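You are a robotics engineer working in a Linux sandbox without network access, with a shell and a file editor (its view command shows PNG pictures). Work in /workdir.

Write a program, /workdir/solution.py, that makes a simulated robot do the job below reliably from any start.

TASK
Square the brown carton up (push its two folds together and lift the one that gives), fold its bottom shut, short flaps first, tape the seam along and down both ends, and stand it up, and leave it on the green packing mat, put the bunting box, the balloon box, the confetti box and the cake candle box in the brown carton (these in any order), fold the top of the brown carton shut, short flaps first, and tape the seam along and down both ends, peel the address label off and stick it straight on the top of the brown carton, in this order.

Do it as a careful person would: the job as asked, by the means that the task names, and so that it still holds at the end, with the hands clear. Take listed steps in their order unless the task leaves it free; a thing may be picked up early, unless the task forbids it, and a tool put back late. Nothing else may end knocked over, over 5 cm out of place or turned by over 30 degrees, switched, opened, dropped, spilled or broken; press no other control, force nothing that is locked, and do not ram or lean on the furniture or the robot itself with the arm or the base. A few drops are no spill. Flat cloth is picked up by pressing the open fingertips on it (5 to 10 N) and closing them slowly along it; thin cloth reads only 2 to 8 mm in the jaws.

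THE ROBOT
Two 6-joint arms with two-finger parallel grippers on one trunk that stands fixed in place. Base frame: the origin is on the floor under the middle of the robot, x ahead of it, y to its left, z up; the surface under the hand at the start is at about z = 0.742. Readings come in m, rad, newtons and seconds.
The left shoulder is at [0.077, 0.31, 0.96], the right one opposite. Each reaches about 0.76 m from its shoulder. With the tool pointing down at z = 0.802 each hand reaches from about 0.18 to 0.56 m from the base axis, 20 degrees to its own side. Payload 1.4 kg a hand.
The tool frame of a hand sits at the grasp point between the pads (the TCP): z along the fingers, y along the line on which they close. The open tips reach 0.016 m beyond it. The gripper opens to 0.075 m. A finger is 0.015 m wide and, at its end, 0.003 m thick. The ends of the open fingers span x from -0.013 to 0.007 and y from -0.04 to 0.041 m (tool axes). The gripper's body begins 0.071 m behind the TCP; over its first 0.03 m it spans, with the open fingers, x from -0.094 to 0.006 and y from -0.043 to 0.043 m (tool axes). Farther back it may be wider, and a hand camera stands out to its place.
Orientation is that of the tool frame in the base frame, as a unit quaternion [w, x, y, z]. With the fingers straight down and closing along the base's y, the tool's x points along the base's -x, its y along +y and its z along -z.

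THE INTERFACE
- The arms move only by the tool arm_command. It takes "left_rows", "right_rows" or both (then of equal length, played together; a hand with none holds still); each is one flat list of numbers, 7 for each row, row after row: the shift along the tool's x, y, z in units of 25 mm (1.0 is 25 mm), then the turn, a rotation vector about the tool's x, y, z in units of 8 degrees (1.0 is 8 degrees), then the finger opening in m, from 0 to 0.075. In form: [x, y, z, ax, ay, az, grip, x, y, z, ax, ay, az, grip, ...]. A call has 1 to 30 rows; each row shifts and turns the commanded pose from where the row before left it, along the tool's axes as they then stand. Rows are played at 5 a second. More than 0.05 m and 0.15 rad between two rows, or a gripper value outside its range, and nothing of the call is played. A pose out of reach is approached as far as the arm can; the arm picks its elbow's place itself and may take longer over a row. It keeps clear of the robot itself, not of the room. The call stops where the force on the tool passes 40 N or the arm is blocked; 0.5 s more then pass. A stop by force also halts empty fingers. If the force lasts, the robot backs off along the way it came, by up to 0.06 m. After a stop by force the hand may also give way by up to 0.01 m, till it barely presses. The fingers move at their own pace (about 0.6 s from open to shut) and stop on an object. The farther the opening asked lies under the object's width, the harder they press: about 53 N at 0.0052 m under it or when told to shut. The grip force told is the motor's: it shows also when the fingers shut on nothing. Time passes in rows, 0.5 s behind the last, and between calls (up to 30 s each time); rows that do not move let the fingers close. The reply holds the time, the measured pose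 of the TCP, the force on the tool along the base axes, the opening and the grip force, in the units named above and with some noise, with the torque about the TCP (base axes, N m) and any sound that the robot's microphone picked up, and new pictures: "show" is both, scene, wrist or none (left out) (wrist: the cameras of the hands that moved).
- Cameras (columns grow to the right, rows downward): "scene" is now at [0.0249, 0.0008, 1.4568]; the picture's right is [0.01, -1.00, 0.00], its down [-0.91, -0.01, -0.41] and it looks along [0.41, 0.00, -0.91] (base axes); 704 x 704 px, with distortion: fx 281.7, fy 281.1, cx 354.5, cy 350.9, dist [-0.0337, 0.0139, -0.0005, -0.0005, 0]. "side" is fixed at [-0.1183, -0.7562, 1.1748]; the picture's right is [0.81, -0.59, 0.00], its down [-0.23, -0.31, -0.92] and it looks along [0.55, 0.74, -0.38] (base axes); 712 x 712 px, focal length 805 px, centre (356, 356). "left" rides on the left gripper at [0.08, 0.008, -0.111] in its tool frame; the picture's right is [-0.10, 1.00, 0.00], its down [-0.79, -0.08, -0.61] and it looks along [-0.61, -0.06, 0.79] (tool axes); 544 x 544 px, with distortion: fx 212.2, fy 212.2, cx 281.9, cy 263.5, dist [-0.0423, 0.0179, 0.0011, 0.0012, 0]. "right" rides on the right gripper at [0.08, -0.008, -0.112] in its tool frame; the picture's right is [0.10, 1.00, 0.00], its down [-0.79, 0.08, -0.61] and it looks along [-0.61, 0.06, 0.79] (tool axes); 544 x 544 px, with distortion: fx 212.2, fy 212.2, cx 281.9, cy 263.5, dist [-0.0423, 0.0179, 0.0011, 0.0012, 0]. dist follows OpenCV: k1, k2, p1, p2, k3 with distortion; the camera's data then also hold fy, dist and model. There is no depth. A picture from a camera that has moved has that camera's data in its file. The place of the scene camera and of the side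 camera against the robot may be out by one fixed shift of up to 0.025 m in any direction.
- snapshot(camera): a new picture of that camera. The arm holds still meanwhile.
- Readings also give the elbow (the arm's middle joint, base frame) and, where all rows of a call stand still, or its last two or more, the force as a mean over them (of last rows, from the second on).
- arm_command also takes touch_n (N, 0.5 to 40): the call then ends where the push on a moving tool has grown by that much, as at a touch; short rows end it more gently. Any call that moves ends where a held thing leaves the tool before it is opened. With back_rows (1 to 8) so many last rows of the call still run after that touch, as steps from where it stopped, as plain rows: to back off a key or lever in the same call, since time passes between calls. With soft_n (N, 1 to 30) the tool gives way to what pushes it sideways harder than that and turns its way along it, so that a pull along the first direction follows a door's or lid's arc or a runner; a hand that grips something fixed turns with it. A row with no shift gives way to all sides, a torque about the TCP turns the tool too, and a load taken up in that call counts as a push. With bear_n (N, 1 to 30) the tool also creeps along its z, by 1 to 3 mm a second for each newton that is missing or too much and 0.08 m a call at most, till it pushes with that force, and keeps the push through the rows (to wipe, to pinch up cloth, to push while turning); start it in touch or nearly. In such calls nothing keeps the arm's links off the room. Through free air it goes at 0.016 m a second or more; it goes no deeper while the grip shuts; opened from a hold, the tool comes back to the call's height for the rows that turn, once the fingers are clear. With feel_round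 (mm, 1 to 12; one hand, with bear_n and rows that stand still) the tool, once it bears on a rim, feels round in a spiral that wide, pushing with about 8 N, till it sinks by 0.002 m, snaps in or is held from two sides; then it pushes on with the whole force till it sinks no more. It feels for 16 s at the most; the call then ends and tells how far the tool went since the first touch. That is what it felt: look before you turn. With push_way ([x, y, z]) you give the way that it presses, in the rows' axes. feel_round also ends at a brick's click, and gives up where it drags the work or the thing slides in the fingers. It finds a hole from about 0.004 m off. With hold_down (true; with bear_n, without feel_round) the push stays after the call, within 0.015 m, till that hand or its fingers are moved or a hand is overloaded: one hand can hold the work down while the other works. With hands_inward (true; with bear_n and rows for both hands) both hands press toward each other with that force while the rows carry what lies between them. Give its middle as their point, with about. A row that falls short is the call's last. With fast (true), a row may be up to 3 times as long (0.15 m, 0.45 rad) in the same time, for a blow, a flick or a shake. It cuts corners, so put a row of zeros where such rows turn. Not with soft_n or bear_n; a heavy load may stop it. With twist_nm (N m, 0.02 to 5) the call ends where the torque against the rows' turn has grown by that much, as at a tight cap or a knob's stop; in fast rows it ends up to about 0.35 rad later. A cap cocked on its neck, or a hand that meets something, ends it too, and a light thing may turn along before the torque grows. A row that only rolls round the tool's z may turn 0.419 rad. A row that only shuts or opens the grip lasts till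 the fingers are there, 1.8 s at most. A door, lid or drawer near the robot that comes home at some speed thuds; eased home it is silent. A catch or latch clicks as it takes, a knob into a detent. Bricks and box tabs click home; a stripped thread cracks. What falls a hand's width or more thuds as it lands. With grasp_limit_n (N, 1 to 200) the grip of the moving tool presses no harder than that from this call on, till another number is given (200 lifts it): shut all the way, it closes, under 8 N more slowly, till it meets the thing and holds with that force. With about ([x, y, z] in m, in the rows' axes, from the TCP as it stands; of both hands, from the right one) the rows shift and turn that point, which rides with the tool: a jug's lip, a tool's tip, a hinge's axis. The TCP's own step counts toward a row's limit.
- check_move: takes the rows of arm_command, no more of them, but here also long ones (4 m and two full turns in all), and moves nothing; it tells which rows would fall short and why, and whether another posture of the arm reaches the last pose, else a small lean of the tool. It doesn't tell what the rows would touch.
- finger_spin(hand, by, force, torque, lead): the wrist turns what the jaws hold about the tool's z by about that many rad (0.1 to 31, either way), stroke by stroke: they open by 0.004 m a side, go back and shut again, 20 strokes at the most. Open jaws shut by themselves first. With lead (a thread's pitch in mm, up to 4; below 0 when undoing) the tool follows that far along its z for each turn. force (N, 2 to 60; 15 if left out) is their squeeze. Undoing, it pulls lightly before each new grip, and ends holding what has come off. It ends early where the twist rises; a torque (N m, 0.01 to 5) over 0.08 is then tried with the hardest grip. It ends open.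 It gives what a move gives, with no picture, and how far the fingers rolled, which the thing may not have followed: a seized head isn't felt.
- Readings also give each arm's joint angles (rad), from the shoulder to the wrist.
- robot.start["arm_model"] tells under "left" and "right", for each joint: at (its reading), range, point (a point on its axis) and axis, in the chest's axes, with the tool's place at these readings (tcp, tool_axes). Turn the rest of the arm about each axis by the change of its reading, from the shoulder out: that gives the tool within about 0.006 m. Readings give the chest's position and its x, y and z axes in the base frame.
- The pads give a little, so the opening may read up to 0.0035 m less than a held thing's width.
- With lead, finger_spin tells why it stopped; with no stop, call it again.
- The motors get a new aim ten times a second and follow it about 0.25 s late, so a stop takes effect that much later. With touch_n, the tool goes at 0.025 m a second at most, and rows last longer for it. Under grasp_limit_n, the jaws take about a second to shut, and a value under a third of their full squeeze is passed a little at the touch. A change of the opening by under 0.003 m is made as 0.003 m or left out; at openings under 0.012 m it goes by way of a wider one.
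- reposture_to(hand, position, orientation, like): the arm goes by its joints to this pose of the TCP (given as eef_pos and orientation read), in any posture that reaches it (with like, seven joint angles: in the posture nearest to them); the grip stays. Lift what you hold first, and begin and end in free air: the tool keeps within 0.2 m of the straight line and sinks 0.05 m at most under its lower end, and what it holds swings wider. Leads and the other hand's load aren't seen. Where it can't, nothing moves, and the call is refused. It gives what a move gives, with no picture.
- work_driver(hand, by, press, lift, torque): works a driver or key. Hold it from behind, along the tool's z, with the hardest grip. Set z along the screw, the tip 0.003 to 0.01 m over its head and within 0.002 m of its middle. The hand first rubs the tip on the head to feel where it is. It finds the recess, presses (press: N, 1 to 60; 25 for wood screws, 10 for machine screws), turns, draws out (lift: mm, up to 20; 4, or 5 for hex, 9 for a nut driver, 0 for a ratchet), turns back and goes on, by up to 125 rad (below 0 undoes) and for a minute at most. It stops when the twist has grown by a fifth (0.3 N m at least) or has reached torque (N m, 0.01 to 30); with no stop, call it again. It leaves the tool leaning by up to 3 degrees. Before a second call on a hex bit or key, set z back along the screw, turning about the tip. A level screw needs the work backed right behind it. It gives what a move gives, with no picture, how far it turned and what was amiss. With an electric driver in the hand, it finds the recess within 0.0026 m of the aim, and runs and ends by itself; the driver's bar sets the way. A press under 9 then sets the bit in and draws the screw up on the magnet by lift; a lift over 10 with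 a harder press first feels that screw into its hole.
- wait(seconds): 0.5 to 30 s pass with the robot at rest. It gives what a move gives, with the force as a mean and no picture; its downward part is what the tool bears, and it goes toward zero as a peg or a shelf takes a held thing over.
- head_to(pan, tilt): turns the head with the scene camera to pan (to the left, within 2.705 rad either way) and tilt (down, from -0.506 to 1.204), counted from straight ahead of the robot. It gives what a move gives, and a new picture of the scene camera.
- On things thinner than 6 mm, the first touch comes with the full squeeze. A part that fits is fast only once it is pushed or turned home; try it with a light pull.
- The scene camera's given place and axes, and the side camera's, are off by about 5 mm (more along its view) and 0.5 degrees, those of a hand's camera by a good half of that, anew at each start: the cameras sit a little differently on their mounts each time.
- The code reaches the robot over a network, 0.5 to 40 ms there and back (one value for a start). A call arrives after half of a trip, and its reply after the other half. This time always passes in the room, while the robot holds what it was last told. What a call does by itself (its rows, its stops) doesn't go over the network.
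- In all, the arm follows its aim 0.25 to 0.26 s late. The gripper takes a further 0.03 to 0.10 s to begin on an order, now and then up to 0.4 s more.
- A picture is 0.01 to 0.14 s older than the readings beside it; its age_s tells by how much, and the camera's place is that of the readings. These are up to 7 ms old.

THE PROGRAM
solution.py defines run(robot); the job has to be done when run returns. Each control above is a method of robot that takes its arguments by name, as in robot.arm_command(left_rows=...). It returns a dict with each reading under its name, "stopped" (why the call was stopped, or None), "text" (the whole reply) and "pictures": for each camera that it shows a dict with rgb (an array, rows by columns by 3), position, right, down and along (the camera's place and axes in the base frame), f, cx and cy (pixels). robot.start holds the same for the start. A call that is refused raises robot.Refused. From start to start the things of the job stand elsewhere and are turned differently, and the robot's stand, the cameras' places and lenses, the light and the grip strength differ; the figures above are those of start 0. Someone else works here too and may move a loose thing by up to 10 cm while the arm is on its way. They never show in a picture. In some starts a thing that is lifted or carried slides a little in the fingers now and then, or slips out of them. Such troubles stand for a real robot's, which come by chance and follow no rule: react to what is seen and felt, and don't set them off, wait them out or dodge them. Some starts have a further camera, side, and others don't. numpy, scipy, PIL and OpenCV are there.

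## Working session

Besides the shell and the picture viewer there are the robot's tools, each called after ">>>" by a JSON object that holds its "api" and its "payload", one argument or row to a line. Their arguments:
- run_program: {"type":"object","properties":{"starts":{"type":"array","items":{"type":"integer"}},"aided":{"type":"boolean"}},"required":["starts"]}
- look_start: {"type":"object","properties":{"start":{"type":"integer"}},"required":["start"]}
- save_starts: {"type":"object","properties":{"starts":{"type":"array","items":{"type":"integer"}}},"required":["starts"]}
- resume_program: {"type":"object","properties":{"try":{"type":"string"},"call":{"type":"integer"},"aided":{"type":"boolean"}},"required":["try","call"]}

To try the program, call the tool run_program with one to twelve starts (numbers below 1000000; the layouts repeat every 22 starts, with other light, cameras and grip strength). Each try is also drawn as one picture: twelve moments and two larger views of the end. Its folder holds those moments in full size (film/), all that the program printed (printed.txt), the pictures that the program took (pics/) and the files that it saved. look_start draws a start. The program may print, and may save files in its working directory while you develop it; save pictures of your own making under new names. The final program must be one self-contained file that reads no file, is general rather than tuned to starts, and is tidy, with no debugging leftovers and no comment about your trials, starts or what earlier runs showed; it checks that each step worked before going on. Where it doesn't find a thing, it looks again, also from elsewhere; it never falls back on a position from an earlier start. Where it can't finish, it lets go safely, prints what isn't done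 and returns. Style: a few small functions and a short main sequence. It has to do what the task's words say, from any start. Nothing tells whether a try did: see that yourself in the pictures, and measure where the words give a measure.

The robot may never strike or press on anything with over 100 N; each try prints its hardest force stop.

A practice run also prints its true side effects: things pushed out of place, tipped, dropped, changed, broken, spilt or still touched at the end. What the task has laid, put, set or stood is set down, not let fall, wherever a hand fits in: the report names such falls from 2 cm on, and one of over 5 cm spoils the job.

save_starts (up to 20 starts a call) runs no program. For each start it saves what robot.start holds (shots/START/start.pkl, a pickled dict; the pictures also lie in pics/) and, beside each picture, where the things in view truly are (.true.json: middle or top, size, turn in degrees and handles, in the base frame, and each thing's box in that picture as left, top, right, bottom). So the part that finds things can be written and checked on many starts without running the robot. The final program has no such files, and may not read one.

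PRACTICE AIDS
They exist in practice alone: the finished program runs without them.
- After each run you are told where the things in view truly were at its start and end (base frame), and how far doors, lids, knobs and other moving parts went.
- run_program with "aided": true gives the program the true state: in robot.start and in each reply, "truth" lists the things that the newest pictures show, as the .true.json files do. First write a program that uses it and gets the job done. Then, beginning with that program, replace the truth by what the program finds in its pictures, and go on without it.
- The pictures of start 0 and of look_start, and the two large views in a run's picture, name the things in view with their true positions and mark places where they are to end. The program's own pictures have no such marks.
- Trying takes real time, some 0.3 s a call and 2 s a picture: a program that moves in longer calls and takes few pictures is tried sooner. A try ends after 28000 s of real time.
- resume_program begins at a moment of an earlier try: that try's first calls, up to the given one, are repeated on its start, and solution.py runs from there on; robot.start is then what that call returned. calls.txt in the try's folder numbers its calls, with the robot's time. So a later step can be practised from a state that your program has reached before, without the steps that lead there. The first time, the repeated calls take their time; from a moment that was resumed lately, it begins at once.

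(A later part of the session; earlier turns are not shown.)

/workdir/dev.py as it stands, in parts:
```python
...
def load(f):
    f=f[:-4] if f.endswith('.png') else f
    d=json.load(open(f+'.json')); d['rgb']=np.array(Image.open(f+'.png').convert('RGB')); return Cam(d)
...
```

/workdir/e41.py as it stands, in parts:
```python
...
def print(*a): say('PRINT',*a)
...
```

```bash
cat /tmp/bash_jobs.1000/7e366dcfaeea/stdout; cat /tmp/bash_jobs.1000/7e366dcfaeea/rc; ps aux | grep k47 | head -3; cd /workdir; python3 - <<'E'
import pickle,collections
print(collections.Counter(pickle.load(open('ds/index.pk','rb')).values()))
E
```

```text
1347
openB 208 x -0.2/1.3/5.3 y 0.9/1.4/6.3 yaw 0.0/0.1/0.4 skew 0.0/0.0/0.0 flaps ['-0.0/0.2/2.3', '0.0/0.0/0.0', '-0.0/0.2/2.0', '0.0/0.0/0.0'] near>7: 0 t 2.9
openT 267 x 1.7/1.4/7.1 y 0.1/0.8/2.7 yaw 0.0/0.0/0.0 skew 0.0/0.0/0.0 flaps ['0.0/0.0/0.0', '0.0/0.0/0.0', '0.0/0.0/0.0', '0.0/0.0/0.0'] near>7: 0 t 8.4
0
agent     4874  0.0  0.0   3472   496 ?        D    18:14   0:00 grep k47
Counter({'shut': 443, 'openT': 267, 'flat': 244, 'openB': 208, 'lying': 185})
```

```bash
cd /workdir && cat src/f_watch.py src/i_flaps.py
```

```text
# ---------------------------------------------------------------- keeping an eye on the table

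def head_view(rig):
    cam = Camera(rig.call("snapshot", camera="scene")["pictures"]["scene"])
    return View(cam.moved(rig.head_error, cam.p), np.vstack([hand.body(hand.pose) for hand in rig.hands]))


def other_views(rig):
    """Turn the head to one way after the other, and place each of its pictures by the mat."""
    for pan, tilt in ((0, 1.15), (0, 0.95), (0.3, 1.1), (-0.3, 1.1), (0, 1.1)):
        cam = Camera(rig.call("head_to", pan=pan, tilt=tilt)["pictures"]["scene"])
        if rig.mat is None:
            rig.mat = find_mat(cam)
            if rig.mat is None:
                continue
            calibrate(rig)
        fit = fit_to_mat(cam, rig.mat, cam.p, np.r_[[0.02] * 3, [0.012] * 3], rough=True)
        if fit is not None and rig.drawings is None:
            rig.head_error = fit[0]
        if rig.head_error is not None:
            yield head_view(rig)


def find_thing(view, mat, name):
    if name == "feeder":
        return find_feeder(view, table_zone(view.cam, mat, (-0.15, 0), (0.42, 0.66)))
    zone = table_zone(view.cam, mat)
    return find_gun(view, zone) if name == "gun" else find_block(view, name, BOXES[name], zone)


def still_there(view, mat, name, thing):
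    """How well the picture agrees with the thing lying where it did, from 0 to 1."""
    zone = table_zone(view.cam, thing.p, (-0.2, -0.2), (0.2, 0.2)) & table_zone(view.cam, mat)
    if name == "gun":
        red_parts, _, hiding = gun_shapes(view.cam, thing.p, thing.R)
        return view.agreement(reds_in(view, zone), red_parts, hiding)
    mask = view.patch("dark" if name == "feeder" else name, zone)
    return 0.0 if mask is None else view.agreement(mask, [thing.points(CORNERS)])


def reach_for(rig, hand, name, pose, blocks, least=0.5):
    """Bring the hand over the pose in which it is to grip this thing, and tell how far aside its camera sees the thing."""
    rig.travel(hand, raised(pose, 0.06), blocks)
    rig.settle({hand: raised(pose, 0.045)}, within=0.002)
    view, thing = View(rig.look(hand)), rig.things[name]
    shifts = np.arange(-0.012, 0.0121, 0.002)[:, None] * unit(cross(Z, thing.R[:, 0]))
    shares = [still_there(view, rig.mat, name, Block(thing.p + shift, thing.R, thing.half)) for shift in shifts]
    wrist_log(rig, hand, name, shares)  # DEV
    if max(shares) < least:
        raise Failed(f"the {name} has moved")
    return shifts[np.argmax(shares)]


def find_flat_carton(view, mat):
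    flat, votes = Carton(V(0, 0, MAT_TOP + BOARD), LYING), view.votes(view.coloured("carton"))
    mask = view.patch("carton", table_zone(view.cam, mat, (-0.3, -0.3), (0.25, 0.3)))
    if mask is None:
        return None
    return flat.placed(*best_place(view, mask, flat.middle[2], lambda p, R: view.match(votes, flat.placed(p, R).blocks()),
                                   np.arange(-150, 30, 10)))


def outline(cam, carton, rim):
    """The pixels that the carton covers, and so many more round it."""
    hull = cv2.convexHull(cam.pixel(np.vstack([block.points(CORNERS) for block in carton.blocks()])).astype(np.int32))
    return cv2.dilate(cv2.fillConvexPoly(np.zeros(cam.image.shape[:2], np.uint8), hull, 1), np.ones((2 * rim + 1,) * 2)) > 0


def on_board(cam, mask, board):
    rays = cam.ray(np.argwhere(mask)[:, ::-1] * 1.0) if mask.any() else np.zeros((0, 3))
    return cam.p + rays * (((board.points(-X) - cam.p) @ board.R[:, 0]) / (rays @ board.R[:, 0]))[:, None]


def survey(rig):
    """Find the mat, measure the hands and the head against it, and find the things."""
    rig.swing({hand: parked(hand) for hand in rig.hands})
    for view in other_views(rig):
        found = {name: find_thing(view, rig.mat, name) for name in [*BOXES, "gun", "feeder"] if name not in rig.things}
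        rig.things.update({name: thing for name, thing in found.items() if thing}, board=find_board(view, rig.mat))
        rig.carton = find_flat_carton(view, rig.mat)
        if rig.carton and all(found.values()):
            drawn = view.coloured("carton") & ~outline(view.cam, rig.carton, 3) & table_zone(view.cam, rig.mat, (0.16, -0.42), (1.2, 0.5))
            rig.drawings, rig.gun_home = on_board(view.cam, drawn, rig.things["board"]), rig.things["gun"]
            return
    raise Failed("not all things were found")


def carton_votes(rig, view):
    """For each pixel, 1 where it shows the carton, -1 where it doesn't, and 0 where it can't tell."""
    unknown = (view.dark | np.any([view.coloured(name) for name in BOXES], 0)).astype(np.uint8)
    if rig.carton.shut(TOP):
        cv2.fillConvexPoly(unknown, cv2.convexHull(view.cam.pixel(label_spot(rig.carton).points(CORNERS * 1.2)).astype(np.int32)), 1)
    other = np.zeros_like(unknown)
    columns, rows = view.cam.pixel(rig.drawings).round().astype(int).clip(0, V(*other.shape[::-1]).astype(int) - 1).T
    other[rows, columns] = 1
    if "gun" in rig.things:
        roll = view.cam.pixel(rig.things["gun"].p + TAPE * 1.1 @ rig.things["gun"].R.T)
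        cv2.fillConvexPoly(other, cv2.convexHull(roll.astype(np.int32)), 1)
    return view.votes(view.coloured("carton"), unknown > 0) * (cv2.dilate(other, np.ones((3, 3))) == 0)


def misfit(view, votes, carton):
    """The pixels that speak against the carton standing so, as a share of those that it covers."""
    solids = [block.points(CORNERS) for block in carton.blocks()]
    brown, other = (cv2.erode((votes * sign > 0).astype(np.float32), np.ones((3, 3))) for sign in (1, -1))
    brown *= outline(view.cam, carton, 25)
    return (view.cover(other, solids) + brown.sum() - view.cover(brown, solids)) / max(view.cover(abs(votes), solids), 1)


def confirm(rig, carton):
    """Make sure that the carton still stands where it was seen."""
    view = head_view(rig)
    wrong = misfit(view, carton_votes(rig, view), carton)
    say('   confirm %.3f' % wrong)  # DEV
    if wrong > 0.09:
        raise Failed("the carton has moved")


def shows_tape(view, carton):
    """Whether a strip of stronger colour runs along the whole seam."""
    seam = carton.top + np.linspace(-0.09, 0.09, 10)[:, None, None] * carton.seam
    spots = seam + V(-0.01, 0.01, -0.06, 0.06)[:, None] * cross(Z, carton.seam)
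    strength = sample(view.strength, view.cam.pixel(spots))
    say('   tape', strength.T[:, ::3].ravel().round(2))  # DEV
    return (strength[:, :2].mean(1) > np.median(strength[:, 2:]) + 0.1).mean() > 0.85


def label_spot(carton):
    """The label as it is to lie: on the near half of the top, along the seam."""
    return Block(carton.top + 0.033 * cross(Z, carton.seam), rot(bearing(carton.seam) * Z), V(*LABEL / 2, 0.0002))


def shows_label(view, label):
    """Whether it is mostly white there, but for the end that may stand out over an edge."""
    uv = view.cam.pixel(label.points(np.array(list(product(np.linspace(-0.3, 0.8, 12), np.linspace(-0.8, 0.8, 9), [0])))))
    white = (sample(view.strength, uv) < 0.17) & (sample(view.light, uv) > 0.65)
    say('   label share %.2f' % white.mean())  # DEV
    return white.mean() > 0.6


def follow_things(rig, view):
    """Find again those things on the table that no longer lie where they did, unless an arm hides them."""
    for name in [*BOXES, "gun", "feeder"]:
        if name in rig.things and view.cover((~view.bare).astype(np.float32), [rig.things[name].points(CORNERS)]) > 60:
            continue
        share = still_there(view, rig.mat, name, rig.things[name]) if name in rig.things else 0
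        if name not in rig.stowed and share < 0.72:
            thing, least = find_thing(view, rig.mat, name), np.clip(share + 0.15, 0.33, 0.45) if name == "gun" else 0.6
            say('   refind', name, name in rig.things and (still_there(view, rig.mat, name, rig.things[name]), rig.things[name].p), thing and (still_there(view, rig.mat, name, thing), thing.p))  # DEV
            if thing and still_there(view, rig.mat, name, thing) > least:
                rig.things[name] = thing


def tipped(carton):
    """The carton as it would lie or stand if it had tipped over toward the robot or away from it."""
    for angle in (np.pi / 2, -np.pi / 2):
        fallen = carton.placed(carton.middle, rot(carton.seam * angle) @ carton.R)
        lowest = min(block.points(CORNERS)[:, 2].min() for block in fallen.blocks())
        yield fallen.but(p=fallen.p + (MAT_TOP - lowest) * Z)


def anywhere(view, votes, guess):
    """Of all turns of the guess, each moved onto the largest brown patch, the one that fits best."""
    mask = view.patch("carton", (votes > 0) & table_zone(view.cam, guess.middle, (-0.3, -0.35), (0.3, 0.35)))
    if mask is None:
        return guess

    def moved(turn):
        carton = guess.placed(guess.middle, rot(turn * Z) @ guess.R)
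        here, there = (view.cam.on_level(np.argwhere(part).mean(0)[::-1], guess.middle[2]) for part in (outline(view.cam, carton, 0), mask))
        return carton.but(p=carton.p + there - here)

    return max(map(moved, np.arange(-84, 85, 6) * DEG), key=lambda carton: view.match(votes, carton.blocks()))


def best_fit(view, votes, expected, before):
    """The carton that the picture shows: as expected, as before, tipped over, or any of these elsewhere."""
    fits = [fit_carton(view, votes, expected)]
    if misfit(view, votes, fits[0][0]) > 0.02 or not fits[0][0].like(expected, 0.03, 8 * DEG):
        guesses = [expected] + [before] * (not (before.like(expected, 0.01) and abs(before.skew - expected.skew) < 0.2))
        if expected.skew > 60 * DEG and abs(before.R[2] @ expected.R[2]) > 0.5:
            guesses += tipped(before)
        fits += [fit_carton(view, votes, start) for start in guesses[1:] + [anywhere(view, votes, guess) for guess in guesses]]
    return max(fits, key=lambda fit: fit[1])[0]


def see(rig, expected, before):
    """Look how the carton stands now, with other turns of the head where it doesn't show plainly."""
    for view in joined([head_view(rig)], other_views(rig)):
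        follow_things(rig, view)
        votes = carton_votes(rig, view)
        rig.carton = best_fit(view, votes, expected, before)
        seen_log(rig, view, votes, expected, before, rig.carton)  # DEV
        if misfit(view, votes, rig.carton) < 0.06:
            return rig.carton
        expected, before = rig.carton, expected
    raise Failed("the carton doesn't show as it should")


# ---------------------------------------------------------------- folding the flaps

def standing(heading, end):
    """The axes of a carton that stands with this end up and its seam along heading."""
    u = -level(heading)
    return np.column_stack([u, end * Z, cross(u, end * Z)])


def on_flap(carton, name, angle, R, aside, radius=0.055, off=0.0):
    """The pose in which the shut fingertips hold this upper flap at angle, from outside."""
    crease, out, inward = carton.on_flap(name, carton.upper, angle)
    torque = np.clip(0.5 * (angle - carton.flaps[name, carton.upper]), 0, 0.27) * (off == 0)
    return pushing(tips(crease + aside + out * radius - inward * (BOARD / 2 + 0.003 + off), R), inward * torque / radius)


def spread(rig, carton):
    """Bend both long flaps outward at once, so that they leave room for the boxes and the short flaps."""
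    s, right, shares = carton.seam, rig.right, np.linspace(0, 1, 6)
    near, far = (carton.flaps[name, carton.upper] * (1 - shares) - last * DEG * shares
                 for name, last in ((carton.near, 33), (carton.far, 36)))
    left, bend = take_flap(rig, [carton.folded(carton.near, a) for a in [*near, *near[-2:-5:-1]]], carton.near, carton.upper, [rig.left],
                           lambda hand: [(along, 0.058, swing) for along in (0.05, 0.06) for swing in (45, 35, 55, 25)])

    def push(R, along):
        def at(a, off):
            crease, out, inward = carton.on_flap(carton.far, carton.upper, a)
            spot = crease + along * s + out * 0.06 + inward * (BOARD / 2 + 0.003 + off)
            return pushing(tips(spot, R), inward * max(-8, 30 * (a - far[0])))
        return [raised(at(far[0], 0.02), 0.04)[:3], at(far[0], 0.02), *[at(a, 0) for a in far]]

    ways = [push(lean(bearing(s) / DEG - 90 + turn, pitch), along) for along, turn, pitch in product((0, -0.03), (0, 20), (45, 55, 35))]
    path = choose(right, ways, [carton.flap(name, carton.upper) for name in WALLS if name != carton.far],
                  bodies(left, bend[:1] * 2 + bend[:6]), enough=0.012)
    answers = [pushing(pose, other[3] * (-1, -1, 0.6)) for pose, other in zip(bend[1:6], path[3:])]
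    rig.travel(right, path[0], carton.blocks())
    rig.move({right: path[1:3]}, speed=0.08)
    rig.move({left: answers, right: path[3:]}, speed=0.06, turn=0.5, rest=3)
    tell(rig, 'spread')  # DEV
    rig.move({left: bend[6:-1], right: [pose[:3] for pose in path[-2:-5:-1]]}, speed=0.08, turn=0.5)
    rig.move({right: path[1::-1]}, speed=0.1)
    lead(rig, left, bend[-2:])
    return carton.folded(carton.near, -12 * DEG).folded(carton.far, -12 * DEG)


def stroke(rig, carton, hand, last, insets, hold, lever):
    """Push this hand's short flap in up to the angle last, at one of these distances from the near wall.

    The fingertips rub along the flap so that they draw the walls square for it.
    The other hand, in the pose hold, answers the level part of the push lever times over."""
    s, square, holder = carton.seam, carton.but(skew=90 * DEG), rig.other(hand)
    name, yaw = carton.facing(hand.s * s), bearing(-hand.s * s) / DEG
    blocks = [*rig.things.values(), *[square.flap(wall, carton.upper) for wall in ("front", "back")]]
    first = carton.flaps[name, carton.upper]
    lagging = (carton.wall(carton.far).p - carton.wall(carton.near).p) @ s * hand.s > 0
    radii = (0.056, 0.056, 0.064, 0.052) if lagging else (0.06, 0.06, 0.054, 0.052)

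    def arc(turn, steepest, inset):
        def at(now, a, off=0.0):
            across = now.wall(name).R[:, 0] * np.sign(now.wall(name).R[0, 0])
            R = lean(yaw + hand.s * turn, np.interp(a / DEG, (70, 120), (35, steepest)))
            return on_flap(now, name, a, R, across * (inset - WIDE / 2), np.interp(a / DEG, (0, 60, 90, 112), radii), off)
        return [at(carton, first, 0.025), at(carton, first, 0.001), *[at(square, a) for a in np.linspace(first + 0.15, last, 9)]]

    path = choose(hand, [arc(*way) for way in product((0, 15, 30), (58, 50), insets)], blocks, [holder.body(holder.pose)], enough=0.006)
    rig.travel(hand, path[0][:3], carton.blocks())
    rig.settle({hand: path[0][:3]}, within=0.002)
    answers = [pushing(hold, hold[3] - lever * pose[3] * (1, 1, 0) * (pose[3] @ s * hand.s < 0)) for pose in path[1:]]
    rig.move({hand: path[1:], holder: answers}, speed=0.06, turn=0.5, rest=1)
    rig.move({hand: [pose[:3] for pose in path[-2:-7:-1]] + [backed(raised(path[-6], 0.015), 0.04)], holder: [hold]}, speed=0.12)
    return carton.folded(name, min(last - 29 * DEG, 72 * DEG))


def fold_right(rig, carton):
    """Fold the right short flap while the left hand holds the near flap.

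    A first stroke creases it close to the held corner, where the push can't shear the walls."""
    left, hold = take_near_flap(rig, [carton], [rig.left])
    carton = stroke(rig, carton, rig.right, 55 * DEG, (0.035, 0.043), pushing(hold[0], -2 * Z), 1)
    carton = stroke(rig, carton, rig.right, 120 * DEG, (0.075, 0.09), pushing(hold[0], -2 * Z), 1)
    lead(rig, left, hold)
    return carton


def fold_left(rig, carton):
    """Fold the left short flap, while the right hand straddles its wall and holds its flap down in the carton, which locks it square.

    On its way down, the right hand drags the walls square against the left one, so that its flap's corner passes the far wall."""
    s, right = carton.seam, rig.right
    crease = carton.on_flap(carton.facing(-s), carton.upper)[0] + 0.03 * cross(Z, s)

    def straddle(R):
        way = [tips(crease + along * s + height * Z, R, 0.056)
               for along, height in ((0.009, 0.048), (0.009, 0.026), (0.013, 0.006), (0.013, -0.008))]
        return [*way, pushing(tips(crease + 0.023 * s - 0.026 * Z, R, 0.05), -5 * Z)]

    path = choose(right, [straddle(lean(bearing(s) / DEG - 90, pitch)) for pitch in (85, 75, 95, 67)],
                  [carton.flap(wall, carton.upper) for wall in ("front", "back")], enough=0.006)
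    left, hold = take_near_flap(rig, [carton], [rig.left])
    rig.travel(right, path[0], carton.blocks())
    rig.settle({right: path[0]}, within=0.002)
    for drag in (np.interp(carton.skew / DEG, (84, 88), (5.5, 3)) + V(0, 1.5, -1.5))[:, None] * s:
        rig.move({right: [path[1], pushing(path[2], drag), pushing(path[3], drag)], left: [hold[0], pushing(hold[0], -drag)]},
                 speed=0.04, rest=1)
        say('   straddle', '%.0f' % ((right.pose[0] - path[3][0])[2] * 1000), right.force, left.force)  # DEV
        tell(rig, 'dragged')  # DEV
        if right.pose[0][2] < path[3][0][2] + 0.009:
            break
    else:
        raise Failed("the right flap doesn't go down")
    rig.move({right: path[-1:], left: hold[:1]}, speed=0.06)
    lead(rig, left, hold)
    tell(rig, 'braced')  # DEV
    carton = stroke(rig, carton, rig.left, 120 * DEG, (0.06, 0.075), path[-1], 1.4)
    rig.move({right: [path[3], path[0]]}, speed=0.1)
    return carton


def tuck(rig, carton):
    """Hold both short flaps down with the open right hand, and crease the near flap over them."""
    s, right = carton.seam, rig.right
    steps = [carton.folded(carton.near, a) for a in np.r_[np.linspace(carton.flaps[carton.near, carton.upper], 70 * DEG, 7), 42 * DEG]]
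    left, fold = take_flap(rig, steps, carton.near, carton.upper, [rig.left],
                           lambda hand: [(LONG / 2 - 0.02, 0.056, swing) for swing in (85, 75, 95)])

    def press(beyond, pitch):
        spot, R = carton.middle + (TALL - BOARD) / 2 * Z + beyond * cross(s, Z), lean(bearing(s) / DEG - 90, pitch)
        return [tips(spot + 0.05 * Z, R, OPEN), pushing(tips(spot - 0.003 * Z, R, OPEN), -3.5 * Z)]

    path = choose(right, [press(*way) for way in product((0.03, 0.025, 0.02), (76, 72, 68, 65, 61, 58))],
                  [step.flap(wall, carton.upper) for step in steps for wall in ("front", "back")], bodies(left, fold[-3:-2]), enough=0.009)
    rig.travel(right, path[0], carton.blocks())
    rig.settle({right: path[0]})
    rig.move({right: path[1:]}, speed=0.05, rest=1)
    tell(rig, 'pressed')  # DEV
    rig.move({left: fold[:-2]}, speed=0.08, turn=0.4, rest=10)
    tell(rig, 'tucked')  # DEV
    rig.move({right: path[:1]}, speed=0.1)
    lead(rig, left, fold[-2:])
    return steps[-1]


def fold_long(rig, carton):
    """Shut the near flap and then the far one, and leave the left hand's fingers on the two of them."""
    left, right = rig.hands
    s, things = carton.seam, list(rig.things.values())
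    yaw = bearing(s) / DEG

    def arc(name, R, along):
        start = carton.flaps[name, carton.upper]
        return [on_flap(carton, name, start, R, along * s, 0.06, off=0.025)] + [
            on_flap(carton, name, a, R, along * s, 0.06) for a in np.linspace(start, 90 * DEG, int(4 - start / 0.3) + 5)]

    hook = choose(left, [arc(carton.far, lean(yaw - 180 + turn, pitch), LONG / 2 - 0.025)
                         for turn in (0, 10, 20) for pitch in (30, 22)], things)
    push = choose(right, [arc(carton.near, lean(yaw - 90 + turn, pitch), along)
                          for along in (0.0, -0.02) for turn in (25, 40, 10) for pitch in (50, 60)],
                  things, bodies(left, hook), enough=0.012)
    rig.travel(right, push[0][:3], carton.blocks())
    rig.move({right: push[1:] + [pushing(push[-1], -16 * Z)]}, speed=0.06, rest=1)
    carton = carton.folded(carton.near, 90 * DEG)
    rig.travel(left, hook[0][:3], carton.blocks())
    rig.move({left: hook[1:]}, speed=0.06, rest=1)
    tell(rig, 'long in')  # DEV
    hold = tips(carton.middle + (TALL / 2 + 0.005) * Z + (LONG / 2 - 0.025) * s, hook[0][1], 0.034)
    rig.move({left: [raised(hold, 0.003), pushing(hold, -12 * Z)]}, speed=0.02, rest=2)
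    rig.move({right: [backed(push[-1], 0.06)]}, speed=0.1)
    return carton.but(skew=88 * DEG, flaps={**carton.flaps, **{(wall, carton.upper): 90 * DEG for wall in WALLS}})
```

```bash
cd /workdir && cat src/z_dev.py | head -220; cat k22.py; cat k20.py
```

```text
# ================================================================ dev harness
import pickle, os, sys, json, traceback, time
np.set_printoptions(precision=3, suppress=True, linewidth=170)
LOG = open('log.txt', 'w'); DRY = False; HOOK = None
def say(*a):
    LOG.write(" ".join(map(str,a))+"\n"); LOG.flush()
TRACE=open('trace.txt','w')
def trace(n,name,k,r):
    fs=[f.name for f in traceback.extract_stack()[:-2] if f.name not in ('g','call','play','move','work','experiment','run','<lambda>','<module>') and 'solution' in f.filename][-3:]
    out='%d %.0fs %s %s'%(n,r.get('clock',0),'/'.join(fs),name if name!='arm_command' else 'rows%d'%(len(k.get('left_rows') or k.get('right_rows'))//7))
    if name=='snapshot': out+=' '+k['camera']
    for h in ('left','right'):
        if h+'_rows' in k and 'RIG' in globals():
            hand=getattr(RIG,h); hand.read(r); p,R=hand.pose
            out+=' | %s tip %s f %s o %.4f'%(h[0].upper(),((p+R[:,2]*TIP)*1000).round().astype(int),hand.force.round().astype(int),hand.opening)
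    if 'right_rows' in k and RIG.right.weight>1 and RIG.carton:
        c=RIG.carton; b=RIG.right.body(RIG.right.pose); d=b[-4:-2,:3].mean(0)-c.top; n=b[-17,:3]-b[-13,:3]
        out+=' roller s %.0f x %.0f z %.0f rise %.0f tq %.2f'%(d@c.seam*1000,d@cross(c.seam,Z)*1000,d[2]*1000,np.arctan2(n[2],n@c.seam)/DEG,RIG.right.torque@cross(c.seam,Z)); a=unit(b[-3,:3]-b[-4,:3]); a*=np.sign(a[0]); out+=' tilt %.1f yaw %.1f'%(np.arcsin(a[2])/DEG,np.arcsin(a@c.seam)/DEG)
    out+=' '+' '.join(l for l in r.get('text','').split('\n') if l.startswith('heard'))
    TRACE.write(out+'\n'); TRACE.flush()
class Counted:
    def __init__(s, robot, n=0): s.r = robot; s.Refused = getattr(robot,'Refused',ValueError); s.n = n; s.start = robot.start; s.truth = {}; s.note(robot.start)
    def note(s, r):
        s.now = {t['name']: t for t in r.get('truth', [])}
        s.truth.update(s.now)
    def __getattr__(s, name):
        f = getattr(s.r, name)
        def g(**k):
            r = f(**k); s.n += 1; s.note(r)
            trace(s.n,name,k,r)
            if r.get('stopped'): say('   [%d] stop:' % s.n, str(r['stopped'])[:150])
            for line in r.get('text', '').split('\n'):
                if not line.startswith(('heard: rip','left_', 'right_', 'clock', 'chest', 'head', 'left joints', 'right joints', 'stopped in', 'stops so', 'taken')) and line: say('   [%d] text:' % s.n, line[:200])
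            return r
        return g
class Packer(pickle.Pickler):
    def persistent_id(s,o):
        return (type(o).__name__,o.__dict__) if globals().get(type(o).__name__) is type(o) and hasattr(o,'__dict__') else None
class Unpacker(pickle.Unpickler):
    def persistent_load(s,k):
        o=globals()[k[0]].__new__(globals()[k[0]]); o.__dict__.update(k[1]); return o
def checkpoint(rig, name, **state):
    robot, reply = rig.robot, rig.reply; rig.robot = rig.reply = None
    f=open(f'cp_{name}.pkl', 'wb'); Packer(f,4).dump(dict(n=robot.n, truth=robot.truth, rig={k: v for k, v in rig.__dict__.items() if k not in ('left', 'right', 'hands')}, hands=[h.__dict__ for h in rig.hands], state=state)); f.close()
    rig.robot, rig.reply = robot, reply; say('== cp', name, 'call', robot.n)
def restore(robot, path):
    d = Unpacker(open(path, 'rb')).load(); c = Counted(robot, d['n']); c.truth = {**d['truth'], **c.truth}
    rig = Rig.__new__(Rig); rig.things={}; rig.__dict__.update(d['rig']); rig.robot, rig.reply = c, robot.start
    rig.hands = [Hand.__new__(Hand) for _ in range(2)]
    for h, s in zip(rig.hands, d['hands']): h.trim=np.zeros(3); h.astray=False; h.hold(); h.__dict__.update(s)
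    rig.left, rig.right = rig.hands
    globals()['RIG'] = rig
    return rig, d['state']
TELL=True
def tell(rig, tag='', cams=None, names=None, T=None):
    if cams is None and not TELL: return
    T = dict(T or {})
    if cams is None: cams=('side','scene') if rig.side else ('scene',)
    for c in cams:
        rig.call('snapshot', camera=c); T.update(rig.robot.now)
    out = []
    for n, t in T.items():
        if 'now' in t: out.append(n[13:].replace(' flap', '').replace('bottom', 'B').replace('top', 'T') + '=%.0f' % t['now'])
        elif n in (names or ('brown carton',)): out.append('%s %s y%s t%s' % (n, t.get('centre'), t.get('yaw'), t.get('tilt')))
    out = [o.replace('brown carton','C').replace('front ','f').replace('back ','b').replace('left ','l').replace('right ','r') for o in out if not o.endswith(('=0','=-0')) and not o.startswith('back wall')]
    say('[%d]' % rig.robot.n, *([tag, 'L', rig.left.pose[0], rig.left.force.round(0), 'R', rig.right.pose[0], rig.right.force.round(0)] if tag else []), ' '.join(sorted(out)))
    return T
def run(robot):
    try: experiment(robot)
    except KeyboardInterrupt: say('enough')
    except Exception: say(traceback.format_exc()); _print('EXC')
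def tip(p,Rm,g=0.0): return (p-Rm[:,2]*TIP,Rm,g)
def flat(T):
    c=T['brown carton']; C=V(*c['centre'][:2],0.742); a=c['yaw']*DEG; u=V(np.cos(a),np.sin(a),0); return C,u,np.cross(Z,u)
def stiff(rig,h):
    q0=joints_for(h.side,*h.aim)[0]; q1=joints_for(h.side,*h.reading)[0]; p,_,P,A=chain(h.side,q1); J=np.vstack([np.cross(A,p-P).T,A.T])
    say('     ',h.side,'dq',q1-q0,'tau',(J.T@np.r_[h.force,rig.reply[h.side+'_wrist_torque']]).round(2))
def chk(h,pose,tag=''):
    b=balls(h.side,pose[:2],pose[2] if len(pose)>2 else 0); say('   chk',tag,h.side,'room %.2f plinth %.3f table %.3f'%(h.room(pose[:2]),PLINTH.clearance(b),TABLE.clearance(b[4:])))
def fresh(robot):
    rig=Rig(Counted(robot)); globals()['RIG']=rig; return rig
def low(p,Rm,g=0.075):
    "pose that puts the lower finger's tip at p"
    up=Rm[:,1]*np.sign(Rm[2,1]); return (p-Rm[:,2]*TIP+up*(g/2+0.0015),Rm,g)
def campose(at, target, up):
    "tool pose that puts the hand camera at `at`, with `target` in the free upper part of the picture; `up`: where tool x points"
    d=unit(target-at); R=frame(d,up)@rot(Y*12*DEG); return at-R@CAMERA,R
def merit(h,pose,blocks=()):
    b=balls(h.side,pose[:2],pose[2] if len(pose)>2 else 0)
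    return min(h.room(pose[:2])*0.1,PLINTH.clearance(b),TABLE.clearance(b[4:]),*[k.clearance(b) for k in blocks])
def bestview(h,at,target,other=None,blocks=()):
    d=unit(target-at); e=unit(np.cross(d,V(0.3,0.2,1))); out=[]
    ob=balls(other.side,other.pose,other.opening) if other else None
    for a in np.arange(0,360,15)*DEG:
        for t in (-5,0,5):
            R=frame(d,rot(d*a)@e)@rot(Y*t*DEG); pose=(at-R@CAMERA,R,0.075); m=merit(h,pose,blocks)
            if other:
                b=balls(h.side,pose[:2],0.075); m=min(m,(np.linalg.norm(b[:,None,:3]-ob[None,:,:3],axis=2)-b[:,None,3]-ob[None,:,3]).min())
            out.append((m,pose))
    m,pose=max(out,key=lambda o:o[0]); say('   view merit %.3f'%m,pose[0]); return pose if m>0.005 else None
def truth_blocks(T,gun=None):
    out=[]
    for n,t in T.items():
        if n.endswith(' box') or n in ('label feeder','red tape gun'): out.append(Block(t['centre'],rot(Z*t['yaw']*DEG),V(*t['size'])/2))
    if gun and 'red tape gun' not in T: out.append(Block(V(gun[0],gun[1],0.769),rot(Z*gun[2]*DEG),V(0.307,0.125,0.058)/2))
    return out
def angles(T): return {n[13:].replace(' flap','').replace('bottom','B').replace('top','T'):t['now'] for n,t in T.items() if 'now' in t}
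def true_carton(rig,guess=None,cams=('side','scene'),tag='see',T=None):
    if DRY: return guess
    T=tell(rig,tag,cams,None,T); old=rig.robot.truth; c=guess.but() if guess else None
    if c is None:
        C,u,v=flat(old); c=Carton(C+BOARD*Z,np.column_stack([u,v,Z]))
    for n,t in T.items():
        w=n.split()
        if 'now' not in t: continue
        if w[3]=='wall': c.skew=(180-t['now'] if w[2]=='back' else t['now'])*DEG
        else: c.flaps[w[2],1 if w[3]=='top' else -1]=t['now']*DEG
    def res(x):
        k=c.but(p=c.p+x[:3],R=rot(x[3:])@c.R); out=[]
        for n,t in T.items():
            w=n.split()
            if n=='brown carton': out+=[*(k.wall('front').p-t['centre'])]
            elif 'now' in t: out+=[*((k.wall(w[2]) if w[3]=='wall' else k.flap(w[2],1 if w[3]=='top' else -1)).p-t['centre'])]
        return np.r_[out,x*1e-4]
    f=least_squares(res,np.zeros(6)); x=f.x
    if abs(f.fun).max()>0.002: say('   true_carton misfit %.4f'%abs(f.fun).max())
    return c.but(p=c.p+x[:3],R=rot(x[3:])@c.R)
def flatten(c):
    "the same carton with its axes snapped to the level"
    k=np.argmax(abs(c.R[2])); n=c.R[:,k]*np.sign(c.R[2,k]); ax=np.cross(n,Z)
    return c.placed(c.middle,rot(ax)@c.R)
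def why(hand,path,blocks,other=None):
    out=[]
    for n,pose in enumerate(path):
        q,r=joints_for(hand.side,*pose[:2]); m=np.minimum(q-LOW,HIGH-q); out.append((0.15*r if r>=0.03 else r-1,n,'reach' if r<m.min()-1e-9 else 'J%d'%(m.argmin()+1)))
        if r<0.03: continue
        b=hand.body(pose)
        for k,blk,bb,e in [('plinth',PLINTH,b,0),('table',TABLE,b[10:],0.004)]+[('blk%d'%i,x,b,0) for i,x in enumerate(blocks)]:
            cl=[blk.clearance(x[None]) for x in bb]; out.append((min(cl)+e,n,'%s/ball%d'%(k,np.argmin(cl)+len(b)-len(bb))))
        if other is not None: out.append((apart(b,other[min(n,len(other)-1)]),n,'other'))
    seen=set(); res=[]
    for v,n,k in sorted(out):
        if k.split('/')[0] not in seen and len(res)<3 and v<0.03: seen.add(k.split('/')[0]); res.append('%s@%d %.3f'%(k,n,v))
    return ', '.join(res)

_play=Rig.play; CHUNK=0; GUNTRUTH=0
def play(rig,tracks,**o):
    n=max(len(t) for t in tracks.values())
    if not CHUNK or rig.right.weight<1 or rig.right not in tracks or rig.stage!='tape' or np.linalg.norm((rig.right.body(rig.right.pose)[-3,:3]-rig.carton.top)*(1,1,2))>0.21: return _play(rig,tracks,**o)
    for k in range(0,n,CHUNK):
        _play(rig,{h:t[k:k+CHUNK] for h,t in tracks.items() if t[k:k+CHUNK]},**o)
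        if GUNTRUTH:
            rig.call('snapshot',camera='scene'); t=rig.robot.now.get('red tape gun')
            if t: TRACE.write('   true gun %s\n'%{k:v for k,v in t.items() if k not in ('name','box','size')})
Rig.play=play
_move=Rig.move; STEP=0
def move(rig,paths,**o):
    n=max(len(p) for p in paths.values())
    if not STEP or n<8 or DRY: return _move(rig,paths,**o)
    for k in range(0,n,STEP):
        r=_move(rig,{h:p[k:k+STEP] for h,p in paths.items() if p[k:k+STEP]},**o); tell(rig,'step%d'%k)
        if r: return r
Rig.move=move
def miss_log(rig,hand,path):
    say('   MISS',hand.side,'opening %.4f squeeze %.1f'%(hand.opening,hand.squeeze),'want',path[1][0],'is',hand.pose[0],'z',path[1][1][:,2],'force',hand.force)
    rig.call('snapshot',camera=hand.side); tell(rig,'miss')
from k20 import *
import lib,time
class R: pass
def mk(d):
    rig=R(); rig.drawings=d['drawings']; rig.things={k:(Gun(*b[:2]) if k=='gun' else Block(*b)) for k,b in d['things'].items()}; rig.carton=d['before']; rig.mat=d['mat']
    v=View(d['cam'],d['balls']); return rig,v,carton_votes(rig,v)
def fl(c): return [round(c.flaps[f]/DEG) for f in loose_flaps(c)]
def desc(c): return '%s up %s head %.0f skew %.0f %s'%(c.middle.round(3),c.R[2].round(0),bearing(c.seam)/DEG,c.skew/DEG,fl(c))
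if __name__=='__main__':
    run,ns=sys.argv[1],[int(a) for a in sys.argv[2:]]
    for d in load(f'runs/{run}/sees.pkl'):
        if d['n'] in ns or d['n']+1 in ns or not ns:
            rig,v,votes=mk(d); t=time.time(); a=best_fit(v,votes,d['guess'],d['before'])
            print(d['n'],d['stage'],desc(a),'misfit %.3f %.1fs'%(misfit(v,votes,a),time.time()-t),'| logged',desc(d['true']))
from lib import *
import pickle,sys,glob
def load(path):
    out=[]
    for d in pickle.load(open(path,'rb')):
        shot=dict(d['shot']); shot['rgb']=cv2.imdecode(shot['rgb'],1); cam=Camera(shot); d['cam']=cam.moved(d['err'],cam.p)
        for k in ('guess','true','before'):
            if k in d: c=Carton(V(0,0,0),np.eye(3)); vars(c).update(d[k]); d[k]=c
        out.append(d)
    return out
def draw(d,cs,S=3,half=110,view=None):
    cam=d['cam']; im=cv2.resize(cam.rgb,None,fx=S,fy=S,interpolation=cv2.INTER_CUBIC)
    if view is not None: im[cv2.resize((~view.bare).astype(np.uint8),None,fx=S,fy=S,interpolation=0)>0]//=2
    for c,col in zip(cs,((0,255,255),(255,0,255))):
        for b in c.blocks():
            k=b.half.argmin(); P=b.points(CORNERS[CORNERS[:,k]>0]*(np.arange(3)!=k))[[0,1,3,2]]
            cv2.polylines(im,[((cam.pixel(P)*S+(S-1)/2)*16).astype(np.int32)],True,col,1,cv2.LINE_AA,4)
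    u,w=(cam.pixel(d['true'].middle)*S).astype(int); return im[w-half*S:w+half*S,u-half*S:u+half*S]
if __name__=='__main__':
    D=load('runs/070_start1/sees.pkl'); ims=[draw(d,[d['true']],3,85,View(d['cam'],d['balls'])) for d in D[4:10]]
    cv2.imwrite('v/m1.png',np.vstack([np.hstack(ims[:3]),np.hstack(ims[3:])])[...,::-1])
```

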